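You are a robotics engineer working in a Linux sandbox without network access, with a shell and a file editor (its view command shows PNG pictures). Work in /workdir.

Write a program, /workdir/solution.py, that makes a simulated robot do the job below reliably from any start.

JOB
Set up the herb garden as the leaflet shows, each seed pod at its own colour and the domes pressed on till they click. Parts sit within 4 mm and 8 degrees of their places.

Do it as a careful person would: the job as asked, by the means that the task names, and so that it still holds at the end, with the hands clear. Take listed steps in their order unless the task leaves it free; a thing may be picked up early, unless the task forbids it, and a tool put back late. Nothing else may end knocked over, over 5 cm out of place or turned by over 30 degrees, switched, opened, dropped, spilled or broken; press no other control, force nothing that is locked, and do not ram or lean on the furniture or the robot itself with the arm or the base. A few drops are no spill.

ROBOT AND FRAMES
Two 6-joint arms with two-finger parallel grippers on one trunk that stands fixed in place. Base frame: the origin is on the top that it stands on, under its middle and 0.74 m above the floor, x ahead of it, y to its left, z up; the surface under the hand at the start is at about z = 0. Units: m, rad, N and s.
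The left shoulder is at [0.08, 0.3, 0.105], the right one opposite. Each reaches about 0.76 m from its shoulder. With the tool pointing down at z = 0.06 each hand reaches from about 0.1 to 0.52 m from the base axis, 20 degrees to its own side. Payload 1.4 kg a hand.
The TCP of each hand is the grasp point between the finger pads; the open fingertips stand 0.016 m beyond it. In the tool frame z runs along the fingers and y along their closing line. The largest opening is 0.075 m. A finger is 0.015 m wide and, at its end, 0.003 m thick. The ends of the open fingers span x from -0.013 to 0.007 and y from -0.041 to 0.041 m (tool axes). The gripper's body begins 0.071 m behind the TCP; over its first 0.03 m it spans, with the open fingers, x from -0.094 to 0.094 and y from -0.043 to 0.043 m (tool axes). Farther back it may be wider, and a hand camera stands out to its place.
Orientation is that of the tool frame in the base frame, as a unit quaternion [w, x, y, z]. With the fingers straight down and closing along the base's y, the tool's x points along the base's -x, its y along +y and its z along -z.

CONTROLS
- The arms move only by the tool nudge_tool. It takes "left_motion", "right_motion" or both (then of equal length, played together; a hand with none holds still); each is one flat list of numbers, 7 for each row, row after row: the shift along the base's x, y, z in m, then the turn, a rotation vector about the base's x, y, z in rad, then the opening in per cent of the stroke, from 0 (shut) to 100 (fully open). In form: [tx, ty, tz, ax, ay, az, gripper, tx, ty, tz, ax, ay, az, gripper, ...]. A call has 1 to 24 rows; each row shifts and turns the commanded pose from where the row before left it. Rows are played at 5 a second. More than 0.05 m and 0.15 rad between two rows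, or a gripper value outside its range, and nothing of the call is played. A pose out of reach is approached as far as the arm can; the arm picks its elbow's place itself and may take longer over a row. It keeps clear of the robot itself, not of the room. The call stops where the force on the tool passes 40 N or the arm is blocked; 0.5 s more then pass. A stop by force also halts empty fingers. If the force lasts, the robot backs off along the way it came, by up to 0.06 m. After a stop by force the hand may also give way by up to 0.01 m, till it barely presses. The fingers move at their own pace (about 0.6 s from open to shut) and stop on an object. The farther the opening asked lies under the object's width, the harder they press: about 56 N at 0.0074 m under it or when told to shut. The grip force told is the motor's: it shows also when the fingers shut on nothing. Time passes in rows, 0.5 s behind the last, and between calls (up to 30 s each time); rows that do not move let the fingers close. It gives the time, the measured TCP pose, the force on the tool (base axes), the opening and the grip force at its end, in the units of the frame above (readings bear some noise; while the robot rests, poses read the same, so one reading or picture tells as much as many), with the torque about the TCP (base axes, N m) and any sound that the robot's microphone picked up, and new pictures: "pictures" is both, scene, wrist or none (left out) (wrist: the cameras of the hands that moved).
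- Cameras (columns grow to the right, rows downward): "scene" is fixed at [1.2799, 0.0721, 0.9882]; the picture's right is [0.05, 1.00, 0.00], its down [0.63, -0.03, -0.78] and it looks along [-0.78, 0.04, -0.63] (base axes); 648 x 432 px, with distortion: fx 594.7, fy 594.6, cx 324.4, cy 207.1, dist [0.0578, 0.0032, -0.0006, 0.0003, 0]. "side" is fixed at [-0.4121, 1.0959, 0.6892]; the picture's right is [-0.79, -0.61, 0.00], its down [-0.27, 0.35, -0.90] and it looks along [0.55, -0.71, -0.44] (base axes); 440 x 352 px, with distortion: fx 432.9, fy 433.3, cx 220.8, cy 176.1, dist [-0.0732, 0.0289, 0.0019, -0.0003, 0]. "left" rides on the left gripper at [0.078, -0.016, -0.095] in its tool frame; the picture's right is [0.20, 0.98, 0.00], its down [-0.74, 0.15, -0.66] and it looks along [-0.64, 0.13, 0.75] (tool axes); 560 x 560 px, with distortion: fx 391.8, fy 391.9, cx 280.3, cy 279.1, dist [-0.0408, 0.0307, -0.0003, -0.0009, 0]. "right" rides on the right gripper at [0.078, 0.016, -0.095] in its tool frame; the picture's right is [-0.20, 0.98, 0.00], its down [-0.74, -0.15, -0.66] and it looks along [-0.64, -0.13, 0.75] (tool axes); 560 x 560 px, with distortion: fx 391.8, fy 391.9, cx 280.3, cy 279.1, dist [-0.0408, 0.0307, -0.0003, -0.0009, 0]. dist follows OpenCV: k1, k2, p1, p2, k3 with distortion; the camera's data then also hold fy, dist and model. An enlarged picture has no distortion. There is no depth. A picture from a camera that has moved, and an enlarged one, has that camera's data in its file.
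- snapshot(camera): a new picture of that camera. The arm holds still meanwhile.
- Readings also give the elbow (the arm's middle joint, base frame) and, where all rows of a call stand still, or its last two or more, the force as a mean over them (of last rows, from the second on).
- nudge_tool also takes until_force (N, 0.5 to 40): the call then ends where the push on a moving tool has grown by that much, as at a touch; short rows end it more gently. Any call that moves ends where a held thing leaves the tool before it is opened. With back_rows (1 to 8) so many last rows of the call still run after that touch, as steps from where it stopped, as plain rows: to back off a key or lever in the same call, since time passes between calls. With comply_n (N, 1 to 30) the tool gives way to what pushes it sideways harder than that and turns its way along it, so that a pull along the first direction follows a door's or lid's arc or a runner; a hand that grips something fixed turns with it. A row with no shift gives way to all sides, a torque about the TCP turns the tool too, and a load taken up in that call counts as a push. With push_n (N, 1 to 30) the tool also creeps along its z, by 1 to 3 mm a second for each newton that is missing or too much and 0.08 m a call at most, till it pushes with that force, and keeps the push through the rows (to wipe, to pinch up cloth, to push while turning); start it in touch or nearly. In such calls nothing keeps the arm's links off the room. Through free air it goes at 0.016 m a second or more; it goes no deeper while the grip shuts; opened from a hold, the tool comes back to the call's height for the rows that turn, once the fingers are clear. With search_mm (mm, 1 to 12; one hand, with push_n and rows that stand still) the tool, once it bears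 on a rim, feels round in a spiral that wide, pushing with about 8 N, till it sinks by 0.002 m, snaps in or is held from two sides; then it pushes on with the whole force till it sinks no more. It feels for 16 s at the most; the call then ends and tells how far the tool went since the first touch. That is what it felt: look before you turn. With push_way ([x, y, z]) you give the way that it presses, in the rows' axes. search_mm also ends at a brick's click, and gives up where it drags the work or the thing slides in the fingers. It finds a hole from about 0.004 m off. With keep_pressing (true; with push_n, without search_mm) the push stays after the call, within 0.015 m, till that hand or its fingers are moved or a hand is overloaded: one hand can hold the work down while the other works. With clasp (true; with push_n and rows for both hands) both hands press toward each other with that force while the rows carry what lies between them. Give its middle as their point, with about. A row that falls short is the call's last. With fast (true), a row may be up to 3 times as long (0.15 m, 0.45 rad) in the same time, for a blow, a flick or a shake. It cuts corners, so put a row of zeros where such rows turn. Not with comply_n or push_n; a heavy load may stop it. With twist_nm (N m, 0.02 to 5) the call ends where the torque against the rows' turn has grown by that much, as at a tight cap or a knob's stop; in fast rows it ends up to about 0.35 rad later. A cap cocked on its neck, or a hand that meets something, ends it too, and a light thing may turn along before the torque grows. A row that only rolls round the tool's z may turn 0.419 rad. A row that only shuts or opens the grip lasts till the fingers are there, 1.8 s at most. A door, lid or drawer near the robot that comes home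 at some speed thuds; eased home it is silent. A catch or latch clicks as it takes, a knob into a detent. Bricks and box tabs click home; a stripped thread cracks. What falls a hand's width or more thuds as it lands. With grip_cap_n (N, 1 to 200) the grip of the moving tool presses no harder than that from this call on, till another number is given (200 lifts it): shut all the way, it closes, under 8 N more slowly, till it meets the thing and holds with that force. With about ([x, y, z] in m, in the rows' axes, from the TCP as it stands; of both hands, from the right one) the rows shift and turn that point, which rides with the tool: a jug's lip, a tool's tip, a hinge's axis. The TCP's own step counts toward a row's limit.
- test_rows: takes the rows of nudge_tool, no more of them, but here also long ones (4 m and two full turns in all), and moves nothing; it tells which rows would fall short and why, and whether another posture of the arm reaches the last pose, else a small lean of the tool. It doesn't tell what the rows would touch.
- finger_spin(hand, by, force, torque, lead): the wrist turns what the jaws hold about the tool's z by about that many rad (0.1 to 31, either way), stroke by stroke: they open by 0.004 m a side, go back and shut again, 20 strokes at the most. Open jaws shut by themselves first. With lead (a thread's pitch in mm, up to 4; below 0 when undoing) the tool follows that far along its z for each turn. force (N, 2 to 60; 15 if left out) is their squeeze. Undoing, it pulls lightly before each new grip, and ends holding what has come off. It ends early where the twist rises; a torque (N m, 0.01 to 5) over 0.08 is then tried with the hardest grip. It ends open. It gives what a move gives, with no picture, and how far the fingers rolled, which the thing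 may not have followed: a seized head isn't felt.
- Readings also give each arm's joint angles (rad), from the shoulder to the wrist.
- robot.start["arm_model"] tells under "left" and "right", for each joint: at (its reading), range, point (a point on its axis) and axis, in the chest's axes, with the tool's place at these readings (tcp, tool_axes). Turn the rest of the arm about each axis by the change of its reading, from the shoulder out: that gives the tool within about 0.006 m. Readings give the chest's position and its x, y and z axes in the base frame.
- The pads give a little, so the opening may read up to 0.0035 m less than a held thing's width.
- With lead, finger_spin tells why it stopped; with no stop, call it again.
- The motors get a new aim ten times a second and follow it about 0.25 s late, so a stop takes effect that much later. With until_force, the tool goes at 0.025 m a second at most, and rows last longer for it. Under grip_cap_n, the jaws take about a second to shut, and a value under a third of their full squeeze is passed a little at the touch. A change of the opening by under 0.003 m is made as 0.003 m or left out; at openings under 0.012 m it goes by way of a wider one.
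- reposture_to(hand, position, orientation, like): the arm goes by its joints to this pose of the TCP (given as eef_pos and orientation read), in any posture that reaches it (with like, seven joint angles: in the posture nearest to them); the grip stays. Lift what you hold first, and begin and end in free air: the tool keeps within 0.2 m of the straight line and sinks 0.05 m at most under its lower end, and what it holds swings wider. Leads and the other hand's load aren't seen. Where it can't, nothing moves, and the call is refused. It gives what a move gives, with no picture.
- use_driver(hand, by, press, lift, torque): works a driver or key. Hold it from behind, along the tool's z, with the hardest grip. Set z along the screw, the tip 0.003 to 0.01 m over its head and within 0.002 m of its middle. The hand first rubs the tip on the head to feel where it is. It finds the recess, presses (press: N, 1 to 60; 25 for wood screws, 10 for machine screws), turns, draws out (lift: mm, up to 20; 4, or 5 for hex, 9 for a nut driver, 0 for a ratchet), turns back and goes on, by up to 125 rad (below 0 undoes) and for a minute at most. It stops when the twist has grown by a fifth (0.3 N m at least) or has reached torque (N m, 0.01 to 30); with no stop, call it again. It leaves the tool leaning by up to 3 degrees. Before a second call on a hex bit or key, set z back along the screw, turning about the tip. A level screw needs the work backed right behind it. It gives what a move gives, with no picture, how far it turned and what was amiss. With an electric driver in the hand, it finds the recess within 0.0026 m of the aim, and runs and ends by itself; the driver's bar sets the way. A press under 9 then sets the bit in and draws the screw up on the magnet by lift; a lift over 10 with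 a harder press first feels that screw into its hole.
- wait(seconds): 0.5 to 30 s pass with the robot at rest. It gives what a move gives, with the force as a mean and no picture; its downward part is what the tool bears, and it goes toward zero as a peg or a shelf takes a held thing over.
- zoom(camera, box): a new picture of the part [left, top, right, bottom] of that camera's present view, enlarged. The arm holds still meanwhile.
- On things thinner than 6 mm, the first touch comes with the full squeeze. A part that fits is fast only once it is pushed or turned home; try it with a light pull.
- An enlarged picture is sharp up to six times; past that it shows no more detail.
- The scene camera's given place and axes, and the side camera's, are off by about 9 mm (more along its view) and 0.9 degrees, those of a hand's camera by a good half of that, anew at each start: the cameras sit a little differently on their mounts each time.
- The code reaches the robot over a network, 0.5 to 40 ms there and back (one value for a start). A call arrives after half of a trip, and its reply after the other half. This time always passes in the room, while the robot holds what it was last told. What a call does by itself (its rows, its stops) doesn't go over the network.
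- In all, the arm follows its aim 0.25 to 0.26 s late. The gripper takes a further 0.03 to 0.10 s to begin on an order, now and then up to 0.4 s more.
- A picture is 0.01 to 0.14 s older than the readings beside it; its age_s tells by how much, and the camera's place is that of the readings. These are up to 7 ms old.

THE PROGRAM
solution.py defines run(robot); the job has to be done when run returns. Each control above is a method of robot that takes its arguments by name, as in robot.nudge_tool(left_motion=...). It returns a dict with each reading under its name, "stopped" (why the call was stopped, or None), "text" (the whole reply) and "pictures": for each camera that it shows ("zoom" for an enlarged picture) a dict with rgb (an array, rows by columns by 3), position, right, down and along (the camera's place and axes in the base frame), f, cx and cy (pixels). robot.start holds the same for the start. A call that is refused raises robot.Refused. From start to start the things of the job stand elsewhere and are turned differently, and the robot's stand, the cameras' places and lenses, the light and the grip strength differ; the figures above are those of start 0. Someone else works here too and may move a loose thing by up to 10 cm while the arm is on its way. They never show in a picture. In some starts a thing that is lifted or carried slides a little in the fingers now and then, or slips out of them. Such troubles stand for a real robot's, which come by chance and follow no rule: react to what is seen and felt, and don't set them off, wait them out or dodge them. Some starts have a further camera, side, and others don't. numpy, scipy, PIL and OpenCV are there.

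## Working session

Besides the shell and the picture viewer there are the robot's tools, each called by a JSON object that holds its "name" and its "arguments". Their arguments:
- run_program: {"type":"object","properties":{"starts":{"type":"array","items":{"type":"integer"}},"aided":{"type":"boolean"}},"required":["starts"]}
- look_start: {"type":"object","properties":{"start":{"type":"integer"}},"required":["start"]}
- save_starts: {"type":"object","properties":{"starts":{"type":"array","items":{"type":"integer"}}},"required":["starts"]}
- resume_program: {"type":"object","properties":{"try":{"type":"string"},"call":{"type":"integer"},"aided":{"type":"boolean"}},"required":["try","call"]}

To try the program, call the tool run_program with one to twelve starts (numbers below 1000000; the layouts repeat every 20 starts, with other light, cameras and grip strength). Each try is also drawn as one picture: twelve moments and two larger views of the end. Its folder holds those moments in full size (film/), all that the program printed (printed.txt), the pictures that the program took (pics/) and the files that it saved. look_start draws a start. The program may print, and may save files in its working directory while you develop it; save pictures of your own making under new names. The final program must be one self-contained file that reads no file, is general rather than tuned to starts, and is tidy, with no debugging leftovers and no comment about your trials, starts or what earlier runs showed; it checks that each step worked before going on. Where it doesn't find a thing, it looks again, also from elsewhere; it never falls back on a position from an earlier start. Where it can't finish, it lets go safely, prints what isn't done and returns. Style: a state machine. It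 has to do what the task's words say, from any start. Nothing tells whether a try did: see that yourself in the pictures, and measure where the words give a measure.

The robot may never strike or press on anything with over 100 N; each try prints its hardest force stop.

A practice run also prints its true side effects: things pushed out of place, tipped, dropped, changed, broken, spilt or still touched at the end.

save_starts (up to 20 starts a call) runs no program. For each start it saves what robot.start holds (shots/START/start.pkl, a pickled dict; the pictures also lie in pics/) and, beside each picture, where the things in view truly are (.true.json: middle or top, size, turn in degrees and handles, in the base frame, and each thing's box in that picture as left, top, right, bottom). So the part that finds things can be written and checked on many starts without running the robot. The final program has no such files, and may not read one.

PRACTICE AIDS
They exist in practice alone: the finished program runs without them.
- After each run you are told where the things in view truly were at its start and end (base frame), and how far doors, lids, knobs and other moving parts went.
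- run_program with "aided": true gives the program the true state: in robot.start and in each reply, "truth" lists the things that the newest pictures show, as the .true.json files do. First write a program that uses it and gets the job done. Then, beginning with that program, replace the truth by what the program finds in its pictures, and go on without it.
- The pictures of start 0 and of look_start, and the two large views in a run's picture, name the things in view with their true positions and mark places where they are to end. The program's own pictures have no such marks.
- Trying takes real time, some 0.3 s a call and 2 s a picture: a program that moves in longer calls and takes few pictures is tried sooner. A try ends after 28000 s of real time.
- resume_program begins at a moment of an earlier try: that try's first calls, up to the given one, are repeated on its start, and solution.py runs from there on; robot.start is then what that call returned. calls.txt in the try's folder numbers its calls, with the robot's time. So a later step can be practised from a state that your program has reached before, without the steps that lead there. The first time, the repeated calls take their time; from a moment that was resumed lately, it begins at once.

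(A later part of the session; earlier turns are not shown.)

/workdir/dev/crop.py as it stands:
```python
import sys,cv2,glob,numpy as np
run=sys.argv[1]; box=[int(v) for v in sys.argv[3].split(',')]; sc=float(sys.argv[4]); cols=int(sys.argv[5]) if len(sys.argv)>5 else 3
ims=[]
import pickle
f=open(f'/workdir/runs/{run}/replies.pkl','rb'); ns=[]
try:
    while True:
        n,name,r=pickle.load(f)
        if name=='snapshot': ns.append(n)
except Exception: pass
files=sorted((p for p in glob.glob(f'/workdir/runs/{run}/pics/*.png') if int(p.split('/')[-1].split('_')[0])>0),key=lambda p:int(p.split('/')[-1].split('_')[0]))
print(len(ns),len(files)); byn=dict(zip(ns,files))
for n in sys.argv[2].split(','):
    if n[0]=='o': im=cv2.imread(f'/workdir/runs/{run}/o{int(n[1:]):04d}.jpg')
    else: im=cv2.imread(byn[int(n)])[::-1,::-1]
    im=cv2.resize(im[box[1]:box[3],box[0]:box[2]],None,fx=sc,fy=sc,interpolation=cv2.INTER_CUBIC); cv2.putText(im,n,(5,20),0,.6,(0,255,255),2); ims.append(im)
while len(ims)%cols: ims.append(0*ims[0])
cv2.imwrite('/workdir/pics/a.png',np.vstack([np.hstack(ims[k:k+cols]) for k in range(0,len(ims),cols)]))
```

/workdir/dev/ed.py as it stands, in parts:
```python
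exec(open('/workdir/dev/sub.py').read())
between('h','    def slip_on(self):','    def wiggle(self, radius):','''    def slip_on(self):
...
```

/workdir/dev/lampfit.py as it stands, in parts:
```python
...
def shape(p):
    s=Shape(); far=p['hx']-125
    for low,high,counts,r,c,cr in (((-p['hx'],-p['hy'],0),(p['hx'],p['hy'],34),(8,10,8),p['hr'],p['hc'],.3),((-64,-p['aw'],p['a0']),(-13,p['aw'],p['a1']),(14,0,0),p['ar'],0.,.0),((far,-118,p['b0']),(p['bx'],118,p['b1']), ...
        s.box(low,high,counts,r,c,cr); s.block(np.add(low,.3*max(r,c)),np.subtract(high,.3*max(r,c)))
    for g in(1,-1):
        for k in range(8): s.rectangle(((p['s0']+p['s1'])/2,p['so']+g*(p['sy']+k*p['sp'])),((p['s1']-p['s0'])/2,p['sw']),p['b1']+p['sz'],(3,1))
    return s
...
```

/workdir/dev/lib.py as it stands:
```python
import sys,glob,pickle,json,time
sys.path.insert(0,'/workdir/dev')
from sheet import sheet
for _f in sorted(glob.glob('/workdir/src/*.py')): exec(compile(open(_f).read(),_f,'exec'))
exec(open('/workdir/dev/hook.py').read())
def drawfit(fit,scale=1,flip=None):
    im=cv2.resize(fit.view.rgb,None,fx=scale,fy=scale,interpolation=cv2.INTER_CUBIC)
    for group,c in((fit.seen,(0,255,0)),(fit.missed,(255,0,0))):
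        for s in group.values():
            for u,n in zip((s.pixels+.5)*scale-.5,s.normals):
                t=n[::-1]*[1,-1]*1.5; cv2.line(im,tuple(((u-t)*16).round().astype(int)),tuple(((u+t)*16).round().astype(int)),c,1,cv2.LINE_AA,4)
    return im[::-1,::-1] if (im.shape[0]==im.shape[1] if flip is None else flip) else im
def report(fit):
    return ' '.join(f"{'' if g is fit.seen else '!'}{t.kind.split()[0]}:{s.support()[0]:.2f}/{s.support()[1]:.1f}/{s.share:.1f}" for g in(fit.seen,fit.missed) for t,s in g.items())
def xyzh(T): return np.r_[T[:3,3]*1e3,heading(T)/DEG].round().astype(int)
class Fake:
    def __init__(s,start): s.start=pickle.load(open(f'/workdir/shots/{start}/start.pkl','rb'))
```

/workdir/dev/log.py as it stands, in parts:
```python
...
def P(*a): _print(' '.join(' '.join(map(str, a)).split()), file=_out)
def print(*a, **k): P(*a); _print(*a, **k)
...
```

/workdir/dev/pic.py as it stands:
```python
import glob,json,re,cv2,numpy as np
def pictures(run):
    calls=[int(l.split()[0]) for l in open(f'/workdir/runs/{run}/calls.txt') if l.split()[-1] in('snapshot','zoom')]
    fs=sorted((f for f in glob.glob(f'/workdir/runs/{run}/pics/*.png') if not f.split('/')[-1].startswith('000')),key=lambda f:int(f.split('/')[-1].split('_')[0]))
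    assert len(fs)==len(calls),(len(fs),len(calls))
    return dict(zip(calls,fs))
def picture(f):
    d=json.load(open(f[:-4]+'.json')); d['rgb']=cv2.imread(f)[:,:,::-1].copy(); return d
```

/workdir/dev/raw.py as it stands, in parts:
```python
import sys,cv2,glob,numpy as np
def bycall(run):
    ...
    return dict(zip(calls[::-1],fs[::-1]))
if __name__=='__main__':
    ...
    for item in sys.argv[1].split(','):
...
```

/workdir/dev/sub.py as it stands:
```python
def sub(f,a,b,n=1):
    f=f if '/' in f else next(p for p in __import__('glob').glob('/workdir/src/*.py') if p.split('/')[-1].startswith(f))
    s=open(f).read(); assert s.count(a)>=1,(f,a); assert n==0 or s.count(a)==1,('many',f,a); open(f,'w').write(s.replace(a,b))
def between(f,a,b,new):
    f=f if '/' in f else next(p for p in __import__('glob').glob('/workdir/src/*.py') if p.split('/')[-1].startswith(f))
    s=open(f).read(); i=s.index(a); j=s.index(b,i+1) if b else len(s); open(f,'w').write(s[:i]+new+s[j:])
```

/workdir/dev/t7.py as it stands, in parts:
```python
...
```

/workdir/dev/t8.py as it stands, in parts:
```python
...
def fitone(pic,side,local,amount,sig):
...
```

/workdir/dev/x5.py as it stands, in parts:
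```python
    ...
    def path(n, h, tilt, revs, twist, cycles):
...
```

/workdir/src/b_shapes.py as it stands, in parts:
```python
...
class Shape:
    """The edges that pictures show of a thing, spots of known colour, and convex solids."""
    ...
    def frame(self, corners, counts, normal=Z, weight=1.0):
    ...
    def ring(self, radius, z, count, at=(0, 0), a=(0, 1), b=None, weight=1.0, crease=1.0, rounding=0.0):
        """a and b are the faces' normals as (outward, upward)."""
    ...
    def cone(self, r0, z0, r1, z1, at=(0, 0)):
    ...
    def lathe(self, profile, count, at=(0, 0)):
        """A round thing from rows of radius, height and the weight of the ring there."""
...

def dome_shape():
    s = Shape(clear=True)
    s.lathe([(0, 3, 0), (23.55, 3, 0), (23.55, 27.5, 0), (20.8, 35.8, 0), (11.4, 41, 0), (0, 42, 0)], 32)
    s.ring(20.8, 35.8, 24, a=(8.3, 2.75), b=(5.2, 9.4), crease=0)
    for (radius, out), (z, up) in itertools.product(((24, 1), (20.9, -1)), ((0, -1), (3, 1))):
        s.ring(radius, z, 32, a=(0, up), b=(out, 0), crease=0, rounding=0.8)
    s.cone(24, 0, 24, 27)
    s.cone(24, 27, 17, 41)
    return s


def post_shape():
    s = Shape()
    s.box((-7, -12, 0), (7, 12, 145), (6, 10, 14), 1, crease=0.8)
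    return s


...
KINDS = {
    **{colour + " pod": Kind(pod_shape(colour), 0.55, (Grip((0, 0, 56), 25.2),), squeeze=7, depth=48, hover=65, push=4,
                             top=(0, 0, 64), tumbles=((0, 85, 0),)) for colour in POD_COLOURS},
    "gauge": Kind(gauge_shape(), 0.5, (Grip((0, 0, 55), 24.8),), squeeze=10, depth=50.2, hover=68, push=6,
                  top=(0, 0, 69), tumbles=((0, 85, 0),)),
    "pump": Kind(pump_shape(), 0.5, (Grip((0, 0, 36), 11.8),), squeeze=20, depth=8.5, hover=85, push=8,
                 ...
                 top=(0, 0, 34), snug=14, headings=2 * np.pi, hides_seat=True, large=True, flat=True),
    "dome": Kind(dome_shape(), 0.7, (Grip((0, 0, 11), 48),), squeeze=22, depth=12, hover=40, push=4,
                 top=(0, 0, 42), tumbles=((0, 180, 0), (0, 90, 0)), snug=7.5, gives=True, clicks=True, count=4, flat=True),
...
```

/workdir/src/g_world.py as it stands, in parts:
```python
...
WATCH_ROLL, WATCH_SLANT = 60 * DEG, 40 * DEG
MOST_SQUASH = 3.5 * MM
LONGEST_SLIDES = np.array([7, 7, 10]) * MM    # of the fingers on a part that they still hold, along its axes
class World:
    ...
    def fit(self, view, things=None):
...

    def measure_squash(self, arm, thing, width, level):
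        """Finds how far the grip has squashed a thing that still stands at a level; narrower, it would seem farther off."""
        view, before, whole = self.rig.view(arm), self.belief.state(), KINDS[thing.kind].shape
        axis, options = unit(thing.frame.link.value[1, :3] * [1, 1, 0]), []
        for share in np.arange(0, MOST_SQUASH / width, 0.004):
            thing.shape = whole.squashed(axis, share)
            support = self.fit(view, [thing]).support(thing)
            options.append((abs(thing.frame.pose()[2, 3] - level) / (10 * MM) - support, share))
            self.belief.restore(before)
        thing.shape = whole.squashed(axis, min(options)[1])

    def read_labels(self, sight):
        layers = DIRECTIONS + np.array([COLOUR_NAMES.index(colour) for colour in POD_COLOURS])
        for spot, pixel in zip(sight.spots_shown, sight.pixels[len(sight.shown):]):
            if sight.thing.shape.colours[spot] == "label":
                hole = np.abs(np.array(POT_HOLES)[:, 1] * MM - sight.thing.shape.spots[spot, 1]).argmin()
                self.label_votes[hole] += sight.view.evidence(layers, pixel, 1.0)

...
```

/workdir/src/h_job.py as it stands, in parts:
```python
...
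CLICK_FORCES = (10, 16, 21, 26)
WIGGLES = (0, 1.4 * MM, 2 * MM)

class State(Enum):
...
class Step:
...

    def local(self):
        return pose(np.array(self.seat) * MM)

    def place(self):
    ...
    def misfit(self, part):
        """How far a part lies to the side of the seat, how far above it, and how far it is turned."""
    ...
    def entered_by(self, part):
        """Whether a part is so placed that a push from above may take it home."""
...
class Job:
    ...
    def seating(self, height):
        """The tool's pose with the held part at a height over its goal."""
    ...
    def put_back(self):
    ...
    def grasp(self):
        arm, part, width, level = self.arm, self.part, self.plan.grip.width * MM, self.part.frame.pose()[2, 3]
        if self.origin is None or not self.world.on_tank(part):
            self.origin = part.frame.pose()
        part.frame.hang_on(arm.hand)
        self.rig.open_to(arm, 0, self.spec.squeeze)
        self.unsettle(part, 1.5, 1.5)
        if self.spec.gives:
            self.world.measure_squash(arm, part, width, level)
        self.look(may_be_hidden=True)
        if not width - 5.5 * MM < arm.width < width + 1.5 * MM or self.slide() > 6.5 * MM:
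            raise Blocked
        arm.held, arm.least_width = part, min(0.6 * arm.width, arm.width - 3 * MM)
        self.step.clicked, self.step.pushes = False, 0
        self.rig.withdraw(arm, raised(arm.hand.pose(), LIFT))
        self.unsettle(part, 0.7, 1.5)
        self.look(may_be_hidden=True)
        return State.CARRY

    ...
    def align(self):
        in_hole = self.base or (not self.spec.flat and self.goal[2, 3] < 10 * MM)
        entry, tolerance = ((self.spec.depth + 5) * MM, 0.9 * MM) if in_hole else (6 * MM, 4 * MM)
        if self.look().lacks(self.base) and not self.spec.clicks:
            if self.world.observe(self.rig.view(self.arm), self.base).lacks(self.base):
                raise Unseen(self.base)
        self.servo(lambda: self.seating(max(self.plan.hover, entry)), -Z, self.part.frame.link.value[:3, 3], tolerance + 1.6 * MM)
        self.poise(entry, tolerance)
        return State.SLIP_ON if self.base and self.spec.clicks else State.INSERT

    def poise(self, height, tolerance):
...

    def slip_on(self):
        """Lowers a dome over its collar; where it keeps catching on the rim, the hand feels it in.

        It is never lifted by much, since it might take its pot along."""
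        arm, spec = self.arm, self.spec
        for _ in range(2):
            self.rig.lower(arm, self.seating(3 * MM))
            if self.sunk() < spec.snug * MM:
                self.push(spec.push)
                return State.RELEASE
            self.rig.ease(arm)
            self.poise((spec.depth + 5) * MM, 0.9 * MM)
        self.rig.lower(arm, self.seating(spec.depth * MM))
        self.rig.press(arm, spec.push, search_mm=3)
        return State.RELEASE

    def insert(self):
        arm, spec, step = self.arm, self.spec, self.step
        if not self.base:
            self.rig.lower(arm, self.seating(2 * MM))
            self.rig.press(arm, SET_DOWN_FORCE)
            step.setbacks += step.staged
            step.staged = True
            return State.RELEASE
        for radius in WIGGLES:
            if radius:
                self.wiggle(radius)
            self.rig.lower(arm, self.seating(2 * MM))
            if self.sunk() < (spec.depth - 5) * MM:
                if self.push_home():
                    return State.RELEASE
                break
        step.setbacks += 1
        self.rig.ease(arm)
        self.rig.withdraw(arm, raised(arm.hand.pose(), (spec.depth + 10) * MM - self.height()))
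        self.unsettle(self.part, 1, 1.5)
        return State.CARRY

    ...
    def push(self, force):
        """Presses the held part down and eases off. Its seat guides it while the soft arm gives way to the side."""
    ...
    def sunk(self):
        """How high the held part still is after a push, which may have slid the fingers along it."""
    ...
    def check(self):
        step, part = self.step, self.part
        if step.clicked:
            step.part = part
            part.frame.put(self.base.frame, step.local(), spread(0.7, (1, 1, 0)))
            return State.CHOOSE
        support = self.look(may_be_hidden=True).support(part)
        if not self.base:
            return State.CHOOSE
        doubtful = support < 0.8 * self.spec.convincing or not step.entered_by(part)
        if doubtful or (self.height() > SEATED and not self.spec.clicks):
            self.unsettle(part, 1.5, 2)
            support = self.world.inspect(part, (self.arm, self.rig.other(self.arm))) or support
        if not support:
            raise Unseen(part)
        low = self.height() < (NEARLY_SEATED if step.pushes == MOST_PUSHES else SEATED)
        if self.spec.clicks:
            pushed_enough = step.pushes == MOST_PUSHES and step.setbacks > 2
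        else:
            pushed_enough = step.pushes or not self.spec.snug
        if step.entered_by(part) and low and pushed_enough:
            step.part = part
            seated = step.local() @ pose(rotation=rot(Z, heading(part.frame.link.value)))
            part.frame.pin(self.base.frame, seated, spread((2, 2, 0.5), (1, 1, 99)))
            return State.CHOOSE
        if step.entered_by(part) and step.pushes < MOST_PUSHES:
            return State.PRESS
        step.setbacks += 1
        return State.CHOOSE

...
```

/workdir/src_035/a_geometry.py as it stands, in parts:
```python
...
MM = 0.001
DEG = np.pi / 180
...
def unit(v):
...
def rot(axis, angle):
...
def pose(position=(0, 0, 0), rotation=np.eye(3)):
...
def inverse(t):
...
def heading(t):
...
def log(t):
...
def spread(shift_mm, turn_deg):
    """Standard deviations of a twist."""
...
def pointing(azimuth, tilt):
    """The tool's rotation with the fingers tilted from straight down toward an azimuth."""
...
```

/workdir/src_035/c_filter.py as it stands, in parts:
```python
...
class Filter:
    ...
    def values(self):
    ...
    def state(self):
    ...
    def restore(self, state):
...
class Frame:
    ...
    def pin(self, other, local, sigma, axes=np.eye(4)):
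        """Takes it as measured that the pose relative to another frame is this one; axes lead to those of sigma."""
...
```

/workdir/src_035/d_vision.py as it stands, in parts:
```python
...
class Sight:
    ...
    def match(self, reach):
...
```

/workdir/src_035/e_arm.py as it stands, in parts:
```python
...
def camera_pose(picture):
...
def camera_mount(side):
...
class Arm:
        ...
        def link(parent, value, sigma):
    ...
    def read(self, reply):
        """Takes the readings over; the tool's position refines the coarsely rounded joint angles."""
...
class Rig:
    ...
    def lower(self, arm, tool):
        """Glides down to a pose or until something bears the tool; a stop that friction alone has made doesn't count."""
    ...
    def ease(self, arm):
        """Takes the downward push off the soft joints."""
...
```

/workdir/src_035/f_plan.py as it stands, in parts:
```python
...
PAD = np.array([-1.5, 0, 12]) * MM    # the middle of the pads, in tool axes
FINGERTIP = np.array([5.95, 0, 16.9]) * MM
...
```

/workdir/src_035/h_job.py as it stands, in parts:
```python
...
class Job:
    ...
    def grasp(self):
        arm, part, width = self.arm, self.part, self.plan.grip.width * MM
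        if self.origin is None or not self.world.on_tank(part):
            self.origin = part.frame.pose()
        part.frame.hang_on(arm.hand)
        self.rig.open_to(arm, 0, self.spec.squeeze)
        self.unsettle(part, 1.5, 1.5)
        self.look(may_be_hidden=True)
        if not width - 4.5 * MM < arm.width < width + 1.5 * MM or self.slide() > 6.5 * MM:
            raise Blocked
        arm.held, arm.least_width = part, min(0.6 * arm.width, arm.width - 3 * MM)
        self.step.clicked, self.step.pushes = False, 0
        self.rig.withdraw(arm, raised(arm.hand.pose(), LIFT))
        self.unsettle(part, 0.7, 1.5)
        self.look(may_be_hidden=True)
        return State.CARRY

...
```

```bash
cd /workdir; python dev/t7.py 038; grep SQUASH runs/038_start147/log.txt
```

```text
038_start147
  sq1.2 w44.4 g19: |+0.3,-0.1 L -0.7,-0.1 h4.3(3 1°) F2 |+0.0,-0.9 L -1.3,-1.1 h13.8(12 1°) F0 |+0.4,-0.2 L -0.9,+0.2 h2.5(1 1°) F4 |-0.0,+0.6 L -1.1,+0.0 h4.9(3 1°) F2 |+0.6,+0.9 L +0.5,+0.1 h13.2(12 0°) F1 S +2.3,-0.3 h12.8(12 0°) F11
  sq1.5 w45.9 g19: |+0.0,-0.2 L -0.3,-0.8 h13.5(12 0°) F8 |+0.4,+0.5 L +0.7,+0.5 h13.2(12 1°) F8 |-0.3,-0.4 L +0.2,-0.5 h12.5(11 5°) F9 |+0.7,+0.4 L +1.2,-0.9 h13.7(12 1°) F7 S +0.9,-1.2 h12.9(12 1°) F10 |-0.5,+0.2 L +5.1,+0.7 h12.0(12 2°) F9 S +5.6,+0.8 h12.4(12 2°) F8
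  sq1.2 w44.4 g19: |-0.5,-0.7 L -0.1,-0.1 h12.1(11 1°) F6 |-0.2,+0.4 L -0.1,-0.3 h12.2(11 1°) F6 |-0.2,+0.8 L +0.9,+0.0 h12.6(12 1°) F11 |+0.2,+0.1 L -0.6,+0.9 h13.0(12 0°) F5 S -0.3,+0.9 h13.3(13 3°) F7 |+0.2,-0.2 L -0.8,-0.0 h12.8(12 1°) F-0 S +3.2,+0.0 h12.3(12 1°) F7
  sq1.5 w44.4 g20: |-0.4,-0.1 L -0.2,-0.1 h12.6 F5 |+0.4,+0.7 L -0.0,+0.7 h13.2 F5 |+0.5,+0.0 L +1.6,+1.1 h13.3 F3 |+0.0,-0.1 L -0.4,+0.2 h12.6 F7 S +0.6,+0.3 h11.4 F10 |-0.1,-0.1 L +1.6,+0.3 h13.1 F6 S +3.8,+0.4 h12.8 F9
est-true (along, across, z) 15 [-1.91  0.37  1.39] [1.05 0.74 0.4 ]
SQUASH 1.15 70:-0.4 74:-0.2 77:-0.1 81:-0.0 84:0.1 86:0.3 89:0.5 91:0.7 93:1.0 94:1.3 94:1.5 95:1.7 95:1.9 94:2.1 92:2.3 89:2.5 88:2.7 85:3.0 82:3.2
SQUASH 1.54 68:-1.5 71:-1.4 72:-1.0 76:-0.9 78:-0.8 80:-0.6 82:-0.3 84:-0.1 86:0.1 86:0.3 87:0.5 87:0.6 87:0.9 87:1.1 86:1.2 85:1.4 81:1.6 79:1.8 74:2.2
SQUASH 1.15 79:-1.3 81:-1.2 83:-1.1 85:-0.9 86:-0.7 87:-0.2 89:-0.1 89:0.3 91:0.5 92:0.6 93:0.7 91:0.9 89:1.1 88:1.3 89:1.6 86:1.7 83:1.9 80:2.0 76:2.1
SQUASH 1.15 51:2.1 51:2.1 53:2.2 55:2.3 56:2.5 60:2.6 62:2.8 63:3.0 65:3.1 67:3.3 66:3.5 66:3.7 67:3.9 66:4.1 65:4.3 63:4.5 61:4.8 60:5.0 61:5.1
SQUASH 1.54 66:-0.1 67:-0.0 69:-0.2 73:-0.1 76:-0.1 79:-0.0 83:0.1 84:0.2 88:0.3 88:0.5 90:0.6 91:0.8 91:0.9 91:1.1 90:1.2 89:1.4 87:1.5 84:1.6 82:1.8
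```

```bash
cd /workdir && ls -l --time-style=full-iso runs/038_start147/o0*.jpg | sed -n '1p;$p' | cut -c30-; grep -h "search" runs/038_start147/log.txt | cut -c1-260; tail -32 runs/038_start147/log.txt | cut -c1-150
```

```text
9 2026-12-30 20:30:35.653964256 +0000 runs/038_start147/o0385.jpg
9 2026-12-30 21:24:57.114896453 +0000 runs/038_start147/o0993.jpg
#464 push_n=4 search=3 !! the left tool went since the first touch: [-0.0001, 0.0, -0.0001] F [ 5 0 11] w 44.8 g 18 z 118.4
#566 push_n=4 search=3 !! the left tool went since the first touch: [0.0005, -0.0003, -0.0016] F [ 1 0 10] w 45.9 g 19 z 120.3
#581 push_n=4 search=3 !! the left tool went since the first touch: [0.0, 0.0, -0.0007] F [-1 -2 8] w 45.9 g 19 z 119.4
#616 push_n=4 search=3 !! the left tool went since the first touch: [-0.0029, 0.0019, -0.0016] F [-4 1 8] w 45.9 g 19 z 118.2
#703 push_n=4 search=3 !! the left tool went since the first touch: [0.0001, -0.0001, -0.0003] F [-3 1 7] w 44.4 g 20 z 119.6
#718 push_n=4 search=3 !! the left tool went since the first touch: [0.0, -0.0004, -0.0004] F [-1 -1 7] w 44.4 g 20 z 119.4
#760 push_n=4 search=3 !! the left tool went since the first touch: [0.0006, -0.0005, -0.002] F [0 3 7] w 44.4 g 20 z 116.7
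#808 push_n=4 search=3 !! the left tool went since the first touch: [-0.0003, -0.0002, -0.0005] F [-3 0 5] w 44.4 g 20 z 120.7
#898 push_n=4 search=3 !! the right tool went since the first touch: [0.0011, 0.0011, -0.0028] F [ 0 -3 10] w 44.4 g 20 z 120.1
#913 push_n=4 search=3 !! the right tool went since the first touch: [0.0003, 0.0002, -0.0003] F [2 2 9] w 44.4 g 20 z 120.8
#949 push_n=4 search=3 !! the right tool went since the first touch: [-0.0003, 0.0003, -0.0001] F [0 0 7] w 44.4 g 20 z 120.2
#970 until_=12 F [ 1 2 10] w 0.0 g 22 z 143.7
#971 push_n=10 F [ 1 2 14] w 0.0 g 21 z 143.2
#972 push_n=16 F [ 0 4 18] w 0.0 g 21 z 142.5
#973 push_n=21 F [-1 7 24] w 0.0 g 22 z 141.3
#974 push_n=26 F [-2 9 27] w 0.0 g 22 z 137.2
CHECK 979
@980 tank:85/4 dome:62/6 hand [ 4.5 10.3 66.2 -9. -35.4 15.2] seat [-0.6 2.6 -3.6 -3.2 -7.5 0. ]
@983 dome:38/6 hand [ -7.2 1. 77.3 -37.8 17.6 -157. ] seat [-1.3 2.9 -3.1 -1.9 -6.8 0.1]
CHOOSE 983
REACH 983
@989 tank:63/7 dome:29/6 hand [-0.6 0.3 40.8 -1.2 -1.2 -0.1] seat [-1.5 3.1 -3.9 -2.2 -7.9 0.1]
settle [1.9]
@991 tank:62/7 dome:34/6 hand [ 2.1 -0.5 42.3 -0.2 0.5 0.2] seat [-1.5 3. -3.9 -2.2 -8.2 0.1]
@993 tank:64/7 !dome:28/6 hand [-1. 0. -0.6 0.1 -0.2 0. ] seat [-1.5 3. -3.9 -2.2 -8.2 0.1]
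RECOVER 993
FIND 996
@1001 purple:86/5c18 yellow:89/5c1 gauge:44/6 pot:32/6 pot:52/6 pot:45/6 tank:72/5 deck:55/3 dome:67/7 post:92/2 !pink:17/5c24 !dome:25/7
@1003 purple:87/5c18 yellow:92/5c1 gauge:48/6 pot:33/6 pot:49/6 pot:47/6 tank:73/5 deck:52/4 dome:70/8 post:94/2 !pink:18/5c23 !dome:28/7
@1007 yellow:80/5c0 gauge:45/6 pot:47/1 pot:34/6 pot:38/6 pot:30/3 tank:65/8 deck:51/5 lamp:41/3 dome:42/7 !pink:17/5 !dome:14/2 !dome:16/2
@1011 yellow:90/5c1 gauge:45/6 pot:46/6 tank:80/7 deck:59/4 !pink:18/5 !pot:22/6 !dome:28/8
@1015 green:68/3c19 yellow:91/3c1 gauge:49/5 pot:46/3 tank:63/7 deck:51/3 dome:37/4 dome:51/2 dome:36/4 !pink:25/5 !pot:29/5 !pot:29/3
@1019 yellow:92/5c1 gauge:35/6 pot:45/6 tank:72/5 deck:60/3 post:85/8 !pink:18/5c29 !pot:29/6 !pot:28/3 !dome:9/3 !dome:27/7
@1022 yellow:87/5c1 gauge:34/6c30 pot:33/6 pot:42/6 tank:70/6 deck:57/3 dome:38/7 post:71/8 !pink:14/5 !pot:16/3 !dome:4/3
@1025 yellow:94/5c2 gauge:47/5 pot:43/6 pot:36/3 tank:67/5 deck:62/3 post:87/3 !pink:23/5c15 !pot:25/6 !dome:25/3 !dome:23/7
@1029 green:55/5c18 purple:68/5c8 yellow:87/4c1 pot:36/5 pot:36/5 tank:67/6 deck:55/4 lamp:40/6 dome:35/6 !pink:20/5 !gauge:27/6 !pot:30/6 !pot:27/5 !
@1032 post:73/3
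@1036 post:90/3
@1038 green:54/5 purple:79/5c13 pot:44/6 pot:37/6c29 tank:72/4 deck:49/3 lamp:91/2 dome:62/9 dome:67/8 !pot:53/2c0
@1041 post:49/4
@1044 tank:73/1 lamp:88/8
CHOOSE 1044
Not done: dome, post, lamp
```

```bash
cd /workdir && ps aux --sort=-%cpu | head -5 | cut -c1-200; ls -l --time-style=full-iso runs/038_start147/o0*.jpg | awk '{print $7,$9}' | cut -c1-8,37- | awk 'NR%12==1' | tr '\n' ' '; sed -n '/#949/,/#970/p' runs/038_start147/log.txt | cut -c1-150; python dev/crop.py 038_start147 o948,o954,o967,o980,o983,o993 120,160,440,480 1.7 3
```

```text
USER       PID %CPU %MEM    VSZ   RSS TTY      STAT START   TIME COMMAND
root         1  0.3  0.3  67144 14700 ?        S<Ll Dec29   5:29 /process_api --firecracker-init --addr 0.0.0.0:2024 --max-ws-buffer-size 32768 --block-local-connections --log-vsock-port 5002 --contro
root     12655  0.2  0.0      0     0 ?        I    20:24   0:09 [kdamond.0]
root     12985  0.0  0.0      0     0 ?        I    20:45   0:00 [kworker/1:0-virtio_vsock]
20:30:35/o0385.jpg 20:32:35/o0420.jpg 20:34:22/o0451.jpg 20:38:22/o0487.jpg 20:41:37/o0529.jpg 20:43:40/o0563.jpg 20:49:03/o0597.jpg 20:54:02/o0649.jpg 20:56:12/o0684.jpg 20:58:51/o0717.jpg 21:03:15/o0758.jpg 21:07:08/o0799.jpg 21:11:25/o0851.jpg 21:13:03/o0885.jpg 21:18:23/o0919.jpg 21:22:06/o0963.jpg #949 push_n=4 search=3 !! the right tool went since the first touch: [-0.0003, 0.0003, -0.0001] F [0 0 7] w 44.4 g 20 z 120.2
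RELEASE 949
CHECK 953
@954 tank:61/7 dome:43/7 hand [-12.4 -2.3 48.3 2.8 8.4 0.2] seat [ 0. 0.1 -2.5 0.8 2.7 0. ]
@957 dome:38/7 hand [-1.2 2.3 89.6 1.3 -3.9 54. ] seat [-1.4 0.8 -3.3 0.1 1.2 0. ]
PRESS 957
#962 grip_c=10 F [-1 0 0] w 0.0 g 21 z 152.6
@963 tank:83/4 dome:44/7 hand [ 6.5 5.8 51. -0.1 -29.7 14.9] seat [-0.4 -0.2 -4.7 -0.5 -0.6 0. ]
settle [1.4 0.1 1.2 1.5]
@968 tank:85/3 dome:43/7 hand [ 6. 1.8 42.9 -1. -30.8 14.9] seat [-0.5 -0.2 -4.2 -0.7 -1.2 0. ]
#969 until_=12 !! stopped in row 4 (left hand): the force on the tool changed by as much as was asked; the commanded pose now lies on the row's line, 
#970 until_=12 F [ 1 2 10] w 0.0 g 22 z 143.7
206 207[ WARN:0@0.025] global loadsave.cpp:275 findDecoder imread_('/workdir/runs/038_start147/o0948.jpg'): can't open/read file: check file path/integrity
Traceback (most recent call last):
  File "/workdir/dev/crop.py", line 16, in <module>
    im=cv2.resize(im[box[1]:box[3],box[0]:box[2]],None,fx=sc,fy=sc,interpolation=cv2.INTER_CUBIC); cv2.putText(im,n,(5,20),0,.6,(0,255,255),2); ims.append(im)
                  ~~^^^^^^^^^^^^^^^^^^^^^^^^^^^^^
TypeError: 'NoneType' object is not subscriptable
```

View /workdir/runs/038_start147/film.png

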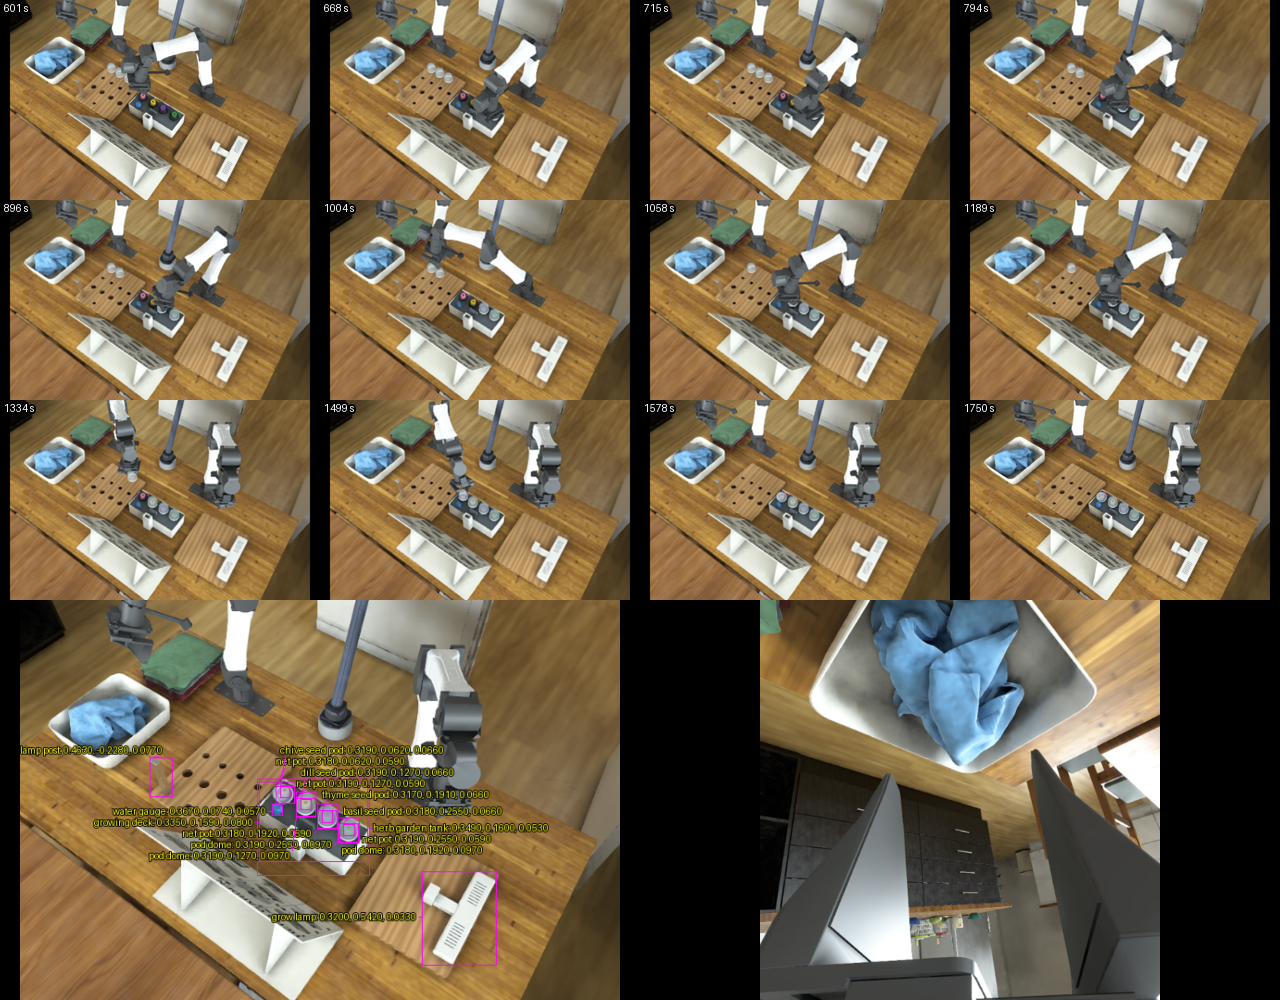

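```bash
cd /workdir && cat > dev/t11.py <<'E'
exec(open('/workdir/dev/t8.py').read().split('if __name__')[0])
def squashed(shape,axis,amount): return shape.squashed(axis,amount/48)
run=sys.argv[1]; files=bycall(run); L=open(f'/workdir/runs/{run}/log.txt').read().split('\n'); ns=sorted(files)
mot=[json.loads(l) for l in open(f'/workdir/runs/{run}/mot.txt')]
for i,l in enumerate(L):
    if l.startswith('SQUASH'):
        m=re.match(r'#(\d+) grip_c=(\d+).* w ([\d.]+) g (\d+) z ([\d.]+)',L[i-1]); n=int(m[1]); n0=max(k for k in ns if k<n); later=[k for k in ns if k>n][:9]
        side=1 if 'left' in files[n0] else -1; tilt=10*DEG
        tool=pose(np.array([0,0,11])*MM+Z*((FINGERTIP-PAD)@(np.sin(tilt),0,np.cos(tilt))),pointing(0,tilt))@pose(-PAD)
        p0=picture(files[n0]); p0['w']=.062
        P0,s0,r0,_=fitone(p0,side,inverse(tool),0,spread(3,(8,8,0)))
        if P0 is None: continue
        dep=lambda P: np.linalg.norm(P[:3,3]-camera_mount(side)[:3,3])*1e3 if P is not None else np.nan
        print(n,l[:11],'s0 %.2f'%s0,'cam dz %.2f'%((picture(files[later[0]])['position'][2]-p0['position'][2])*1e3),L[i-3][:70])
        A=np.arange(0.4,3.1,.4)
        for k in later[:1]+later[2:9:2]:
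            p1=picture(files[k]); p1['w']=float(m[3])*MM; R=[fitone(p1,side,P0,a,spread(2,(1.5,1.5,0))) for a in A]
            print('   ',k,'dd',np.round([dep(r[0])-dep(P0) for r in R],1),'rms',np.round([r[2]*100 for r in R]).astype(int))
E
python dev/t11.py 038_start147; awk '$1>=463&&$1<=464||$1>=565&&$1<=566||$1>=702&&$1<=703||$1>=948&&$1<=949' runs/038_start147/calls.txt
```

```text
389 SQUASH 1.15 s0 0.92 cam dz 0.50 @387 dome:89/10 hand [ 1.2 0.9 -0. 0.1 0.1 0.1]
    390 dd [ 3.4  2.5  1.8  1.   0.3 -0.4 -1.1] rms [61 57 49 41 36 37 45]
    393 dd [ 3.1  2.4  1.8  1.1  0.6 -0.2 -0.9] rms [69 63 55 48 45 45 54]
    399 dd [ 4.4  2.   1.   0.4 -0.2 -0.7 -1.2] rms [61 69 64 54 45 41 46]
    406 dd [ 2.7  2.   1.4  0.5 -0.1 -0.6 -1.2] rms [71 65 59 51 45 43 49]
    409 dd [ 1.   0.7  0.5  0.2 -0.3 -0.8 -1.3] rms [77 74 71 67 65 67 68]
502 SQUASH 1.54 s0 0.89 cam dz 0.50 @500 dome:86/10 hand [ 0.1 0.1 1.2 -0. 0. 0.3]
    503 dd [ 3.   2.1  1.3  0.6 -0.1 -0.7 -1.5] rms [60 57 52 44 43 46 54]
    506 dd [ 2.9  2.4  1.2  0.5 -0.1 -0.7 -1.3] rms [65 58 56 48 45 50 57]
    512 dd [ 2.4  1.7  0.9  0.1 -0.5 -1.1 -1.7] rms [67 61 55 46 38 39 47]
    522 dd [ 3.4  1.6  0.8  0.  -0.6 -1.2 -1.7] rms [60 65 58 47 38 38 44]
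    525 dd [ 3.4  1.3  0.6 -0.2 -0.8 -1.5 -2. ] rms [59 64 58 48 39 38 46]
651 SQUASH 1.15 s0 0.91 cam dz -0.60 @649 dome:83/10 hand [-0.5 -1. 0.2 -0.1 -0.1 0. ]
    652 dd [ 3.3  2.5  1.6  0.4 -0.2 -0.8 -1.6] rms [55 49 49 42 38 42 47]
    655 dd [ 3.1  2.4  0.8 -0.1 -0.6 -1.2 -1.8] rms [65 61 67 59 50 43 47]
    661 dd [ 3.5  2.2  1.2  0.2 -0.6 -1.5 -2.3] rms [62 60 55 52 50 47 50]
    664 dd [ 2.1  1.2  0.2 -0.4 -1.  -1.6 -2.3] rms [71 67 64 55 46 45 49]
    673 dd [ 2.5  1.6  0.7 -0.1 -0.9 -1.5 -2.1] rms [65 59 58 51 42 42 48]
777 SQUASH 1.15 s0 0.76 cam dz 2.80 @775 tank:84/4 dome:79/9 hand [-0.2 -1.1 -0.7 0.1 -0.5 0.2] seat [-0.7
    778 dd [ 2.3  2.   1.5  1.   0.4 -0.3 -1. ] rms [79 76 70 64 59 57 61]
    781 dd [ 1.9  1.7  1.3  0.9  0.3 -0.3 -1. ] rms [77 73 68 61 56 57 61]
    787 dd [ 3.6  2.8  2.   1.3  0.6 -0.1 -1. ] rms [68 61 54 47 43 44 48]
    792 dd [ 2.8  2.3  1.6  1.   0.3 -0.2 -0.9] rms [74 70 61 53 44 39 45]
    799 dd [ 4.2  2.6  1.7  1.   0.3 -0.4 -1.1] rms [65 67 61 53 47 43 45]
840 SQUASH 1.54 s0 0.94 cam dz 1.80 @838 dome:87/10 hand [-0.5 0.6 1.1 -0.2 -0.4 0. ]
    841 dd [ 2.6  2.1  1.6  1.   0.4 -0.2 -0.7] rms [71 65 58 48 38 36 43]
    844 dd [ 3.1  2.5  1.7  1.   0.4 -0.2 -0.8] rms [70 66 61 50 40 37 42]
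    851 dd [ 4.3  3.   2.2  1.3  0.5 -0.3 -1.2] rms [66 66 63 58 55 55 56]
    857 dd [ 4.1  2.6  1.9  1.1  0.4 -0.3 -1. ] rms [71 74 69 65 62 61 62]
    860 dd [ 3.9  2.8  1.9  1.1  0.3 -0.4 -1. ] rms [64 63 63 58 58 57 60]
463 697.1 s snapshot
464 714.7 s nudge_tool
565 846.7 s snapshot
566 864.0 s nudge_tool
702 1070.4 s snapshot
703 1087.8 s nudge_tool
948 1480.9 s nudge_tool
949 1498.6 s nudge_tool
```

```bash
cd /workdir && grep -A12 -B2 "^SQUASH" runs/038_start147/log.txt | grep -E "^@|SQU" | cut -c1-118 | awk '/SQU/{print substr($0,1,12);next}{print}' | head -44; grep -h "^plan\|tilt" runs/035_start147/log.txt | sed -n 13,17p
```

```text
SQUASH 1.15 
@391 dome:88/9 hand [ 0. -0. 0.5 0.2 -0.8 0.1]
@393 dome:86/9 hand [-0. -0.1 0.6 0.1 -0.9 0.1]
@397 tank:70/4 dome:84/9 hand [-0. -0.2 0.4 0.1 -0.7 0.1] seat [-1.4 1.4 42.3 -0.1 -0.1 0.1]
@399 tank:74/3 dome:83/9 hand [-0. -0.2 0.3 0.1 -0.6 0.1] seat [-0.3 -0.4 13.4 0.7 0.3 -0.2]
@404 tank:74/3 dome:84/9 hand [-0. -0.2 0.2 0.1 -0.6 0.1] seat [ 1.1 1. 15.3 -0. 0. 0.2]
@406 tank:75/3 dome:84/9 hand [-0. -0.2 0.2 0.2 -0.6 0.1] seat [-0.1 -0.5 17.2 -0.2 0. 0. ]
@407 tank:76/3 dome:85/9 hand [-0. -0.2 0.3 0.2 -0.6 0.1] seat [-0.1 -0.5 17.2 -0.2 0.1 0.1]
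SQUASH 1.54 
@504 dome:85/9 hand [-0.2 -0.1 1.5 0.3 -0.7 0.3]
@506 dome:85/9 hand [-0.3 -0.2 1.6 0.3 -0.6 0.3]
@510 tank:75/5 dome:90/10 hand [-0.2 -0.2 1.3 0.3 -0.5 0.3] seat [ 1.3 -1.2 42.6 -0.2 -0.3 -0. ]
@512 tank:72/5 dome:87/9 hand [-0.2 -0.2 1.3 0.4 -0.4 0.3] seat [ 0.7 -0.6 17.1 -0.1 -0.2 0.2]
@517 tank:73/4 dome:88/9 hand [-0.2 -0.2 1.2 0.4 -0.4 0.3] seat [ 1. -0.7 15.6 0.2 0.2 0.1]
@522 tank:72/5 dome:89/9 hand [-0.2 -0.2 1.2 0.4 -0.3 0.3] seat [-0.4 -0.3 17.2 0.1 0.1 0. ]
@523 tank:72/5 dome:88/9 hand [-0.2 -0.2 1.2 0.4 -0.3 0.3] seat [-0.4 -0.3 17.2 0.2 0.2 0. ]
SQUASH 1.15 
@653 dome:89/9 hand [-1.3 -0.2 0. -0.1 -1.3 -0.1]
@655 dome:80/9 hand [-1.3 -0.2 0. 0. -1.2 -0.1]
@659 tank:61/5 dome:83/9 hand [-1.3 -0.2 -0. 0. -1.2 -0.1] seat [-0.4 0.1 42.2 -0.2 -0.3 0.2]
@661 tank:56/4 dome:83/9 hand [-1.2 -0.1 0. 0. -1.4 -0.1] seat [-0.9 0.1 14.5 0.5 0.4 -0.3]
@662 tank:59/4 dome:84/9 hand [-1.2 -0.1 0.1 0. -1.4 -0.1] seat [-0.9 0.1 14.5 0.5 0.4 -0.3]
@664 tank:61/4 dome:77/9 hand [-1.3 -0.2 -0.5 -0.2 -1.3 -0. ] seat [-0.3 0. 12.1 -1. -0.7 0.2]
@668 tank:60/4 dome:84/9 hand [-1.3 -0.1 -0.6 0. -1.2 -0.1] seat [ 1.4 0.2 19.5 -0.3 -0.2 0.2]
@673 tank:63/4 dome:83/9 hand [-1.3 -0.1 -0.5 0. -1.2 -0.1] seat [ 0.8 -1.1 16.8 0.1 0.2 -0. ]
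SQUASH 1.15 
@779 tank:82/4 dome:63/9 hand [-0.9 -0.4 0.3 -0.4 -0.3 0.3] seat [ 1.5 -0.3 11.2 -0.8 10.7 -0.4]
@781 tank:82/4 dome:63/9 hand [-0.9 -0.4 0.3 -0.4 -0.1 0.3] seat [ 1. 0.5 32. -0.6 10.7 -0.4]
@785 tank:76/5 dome:82/9 hand [-1.2 -0.3 0.5 -0.1 0.4 0.2] seat [-0.8 -0.4 39.4 0.2 0.8 -0.1]
@787 tank:75/4 dome:86/9 hand [-1.3 -0.2 0.7 0. 0.4 0.2] seat [-0.7 -0.1 17.8 -0.3 0.1 -0.1]
@790 tank:74/4 dome:85/8 hand [-1.3 -0.2 0.6 -0.1 0.4 0.2] seat [-0.9 2.1 12.3 0.9 0.3 0.1]
@792 tank:78/4 dome:82/9 hand [-1.3 -0.2 0.7 -0. 0.4 0.2] seat [-0.4 1.1 15.8 0.8 0.4 0.2]
@797 tank:76/4 dome:85/9 hand [-1.3 -0.2 0.7 0. 0.4 0.2] seat [ 0.9 0. 17.6 0.1 0.1 -0. ]
SQUASH 1.54 
@842 dome:87/9 hand [-0.4 0.3 2.4 0.2 -1.2 -0.1]
@844 dome:84/9 hand [-0.4 0.4 2.6 0.3 -1.3 -0.1]
@849 tank:65/7 dome:78/9 hand [-0.5 0.3 2.7 0.4 -1.5 -0.2] seat [-1. 3.8 42.1 0.1 0.4 -0.3]
@851 tank:64/7 dome:80/9 hand [-0.5 0.3 2.8 0.4 -1.5 -0.2] seat [ 0.4 0.4 40.3 0.1 -0.1 0.1]
@853 tank:68/7 dome:77/9 hand [-0.5 0.3 2.8 0.5 -1.6 -0.2] seat [ 0.6 1.4 15.3 0.3 0. 0.1]
@857 tank:66/7 dome:77/9 hand [-0.5 0.3 2.8 0.5 -1.6 -0.2] seat [-0.3 0.5 16.6 0.1 -0. -0.1]
@858 tank:67/7 dome:79/9 hand [-0.5 0.3 2.8 0.4 -1.6 -0.2] seat [-0.3 0.5 16.6 0.1 -0. -0.1]
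plan left cost 2.2 tilt 10 az -75>-45 (0, 0, 11) from [ 231. -105. 17.]
plan left cost 2.9 tilt 19 az -75>-45 (0, 0, 11) from [ 231. -166. 18.]
plan left cost 2.9 tilt 14 az -120>-105 (0, 0, 11) from [315. 128. 84.]
plan right cost 3.3 tilt 29 az 37>60 (0, 0, 11) from [316. 127. 81.]
plan right cost 3.3 tilt 19 az -75>61 (0, 0, 11) from [ 231. -229. 18.]
```

```bash
cd /workdir && cat > dev/t12.py <<'E'
exec(open('/workdir/dev/t8.py').read().split('if __name__')[0])
out=[]
for d in sorted(glob.glob('/workdir/runs/03[145]_*')):
    run=os.path.basename(d); files=bycall(run); L=open(d+'/log.txt').read().split('\n'); st=None
    for l in L:
        if l.startswith('plan'): m=re.match(r'plan (\w+).*tilt (\d+).*\(0, 0, (\d+)\) from \[(.*)\]',l); plan=m and (float(m[2])*DEG,float(m[3]),*map(float,m[4].split()))
        if re.match('[A-Z]',l): st='REACH' in l and 'dome' in l
        m=re.match(r'@(\d+) dome:(\d+)/(\d+) hand \[(.*)\]',l)
        if m and st and plan[4]<25 and int(m[2])>70 and plan[3]>-200 and abs(plan[2]-235)<6:
            h=np.array(m[4].split(']')[0].split(),float); tilt,z=plan[:2]
            tool=pose(np.array([0,0,z])*MM+Z*((FINGERTIP-PAD)@(np.sin(tilt),0,np.cos(tilt))),pointing(0,tilt))@pose(-PAD)
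            p=picture(files[int(m[1])]); p['w']=.062; side=1 if 'left' in files[int(m[1])] else -1
            P0,s0,r0,_=fitone(p,side,pose(h[:3]*MM,Rotation.from_rotvec(h[3:]*DEG).as_matrix())@inverse(tool),0,spread(3,(3,3,0)))
            if P0 is None: continue
            way=camera_mount(side)[:3,:3]@camera_pose(p)[:3,:3].T@-Y; way=unit(way-P0[:3,2]*(way@P0[:3,2]))
            P1,s1,r1,f=fitone(p,side,pose(way*.062)@P0,0,spread(3,(1,1,0)))
            if P1 is None or s1<.75 or list(f.seen.values())[0].share<.7: continue
            c=camera_mount(side)[:3,3]; rel=(inverse(P0)@P1)[:3,3]*1e3
            # scale from the rays' meeting with the first dome's plane
            n=P0[:3,2]; ray=P1[:3,3]-c; Q=c+ray*((P0[:3,3]-c)@n)/(ray@n)
            out.append([h[2],tilt/DEG,np.linalg.norm(rel),rel[2],np.linalg.norm(Q-P0[:3,3])*1e3,s0,s1])
out=np.array(out); np.set_printoptions(precision=2)
for sel in(out[:,0]<10,out[:,0]>30): print(sel.sum(),np.median(out[sel],0),out[sel].std(0))
for lo,hi in((0,3),(3,12),(12,40)): sel=(out[:,1]>=lo)&(out[:,1]<hi); print(lo,sel.sum(),np.median(out[sel],0))
E
python dev/t12.py
```

```text
7 [ 0.3  10.   61.51 -0.69 60.5   0.91  0.81] [0.96 5.93 0.49 0.42 0.09 0.02 0.01]
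21 [39.5   9.   61.46 -0.61 60.81  0.91  0.86] [1.47 5.5  0.41 0.35 0.17 0.02 0.04]
0 1 [40.5   0.   61.26 -0.3  61.01  0.91  0.86]
3 17 [39.1   5.   61.64 -0.93 60.81  0.91  0.84]
12 10 [37.85 17.   60.94 -0.39 60.53  0.92  0.81]
```

```bash
cd /workdir && python - <<'E'
exec(open('/workdir/dev/sub.py').read())
between('b','def dome_shape():','def post_shape():','''def dome_shape():
    s = Shape(clear=True)
    s.lathe([(0, 3, 0), (24.05, 3, 0), (24.05, 28, 0), (21.25, 36.6, 0), (11.6, 41.9, 0), (0, 42.5, 0)], 32)
    s.ring(21.25, 36.6, 24, a=(8.6, 2.8), b=(5.3, 9.65), crease=0)
    for (radius, out), (z, up) in itertools.product(((24.53, 1), (21.35, -1)), ((0, -1), (3.1, 1))):
        s.ring(radius, z, 32, a=(0, up), b=(out, 0), crease=0, rounding=0.8)
    s.cone(24, 0, 24, 27)
    s.cone(24, 27, 17, 41)
    return s


''')
sub('b','squeeze=22, depth=12','squeeze=9, depth=12')
between('g','    def measure_squash(','    def read_labels(','''    def measure_squash(self, arm, thing, width):
        """Finds how far the grip has just squashed a thing. Narrower than its shape, it would seem to have moved off."""
        def distance():
            return np.linalg.norm((thing.frame.pose() - arm.camera.pose())[:3, 3])

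        view, before, start, whole = self.rig.view(arm), self.belief.state(), distance(), KINDS[thing.kind].shape
        axis, options = unit(thing.frame.link.value[1, :3] * [1, 1, 0]), []
        for share in np.arange(0, MOST_SQUASH / width, 0.003):
            thing.shape = whole.squashed(axis, share)
            support = self.fit(view, [thing]).support(thing)
            options.append((abs(distance() - start) / (20 * MM) - support, share))
            self.belief.restore(before)
        thing.shape = whole.squashed(axis, min(options)[1])

''')
sub('g','MOST_SQUASH = 3.5 * MM','MOST_SQUASH = 2.6 * MM')
sub('h','''        arm, part, width, level = self.arm, self.part, self.plan.grip.width * MM, self.part.frame.pose()[2, 3]''','''        arm, part, step, width = self.arm, self.part, self.step, self.plan.grip.width * MM''')
sub('h','measure_squash(arm, part, width, level)','measure_squash(arm, part, width)')
sub('h','width - 5.5 * MM','width - 4.5 * MM')
sub('h','''        self.step.clicked, self.step.pushes = False, 0
''','''        step.clicked, step.pushes = False, 0
        if self.base and self.spec.clicks and step.misfit(part)[0] < 8 * MM:
            self.goal = step.local(heading(inverse(step.place()) @ part.frame.pose()))
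            return State.SLIP_ON
''')
sub('h','''    def local(self):
        return pose(np.array(self.seat) * MM)
''','''    def local(self, turn=0.0):
        return pose(np.array(self.seat) * MM, rot(Z, turn))
''')
sub('h','''            seated = step.local() @ pose(rotation=rot(Z, heading(part.frame.link.value)))
            part.frame.pin(self.base.frame, seated, spread((2, 2, 0.5), (1, 1, 99)))''','''            part.frame.pin(self.base.frame, step.local(heading(part.frame.link.value)), spread((2, 2, 0.5), (1, 1, 99)))''')
sub('h','''        self.poise(entry, tolerance)
        return State.SLIP_ON if self.base and self.spec.clicks else State.INSERT
''','''        if self.base and self.spec.clicks:
            return State.SLIP_ON
        self.poise(entry, tolerance)
        return State.INSERT
''')
between('h','    def slip_on(self):','    def insert(self):','''    def slip_on(self):
        """Lowers a dome over its collar, and aims a little to the side where it keeps catching on the rim.

        Once it has touched, it is levelled as it rises and is not lifted by much, since it might take its pot along."""
        arm, spec, goal = self.arm, self.spec, self.goal
        for aim in DOME_AIMS:
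            self.goal = goal @ pose(aim)
            self.poise((spec.depth + 5) * MM, 0.9 * MM)
            self.rig.lower(arm, self.seating(3 * MM))
            if self.sunk() < (spec.snug - 1) * MM and self.step.entered_by(self.part):
                self.push(spec.push)
                return State.RELEASE
            self.rig.ease(arm)
        self.poise((spec.depth + 5) * MM, 2 * MM)
        self.step.setbacks += 2
        return self.put_back()

''')
sub('h','''WIGGLES = ''','''DOME_AIMS = [rot(Z, k * 138 * DEG) @ X * (0.8 * MM if k > 1 else 0) for k in range(9)]
WIGGLES = ''')
E
grep -E "^@(9[5-9]|10)" runs/038_start147/log.txt | cut -d' ' -f1 | tr '\n' ' '; python dev/raw.py 038_start147:947,954,968,980,993,1001 130,150,430,450 1.8 3 2>&1 | tail -1
```

```text
@954 @957 @963 @968 @980 @983 @989 @991 @993 @1001 @1003 @1007 @1011 @1015 @1019 @1022 @1025 @1029 @1032 @1036 @1038 @1041 @1044 
```

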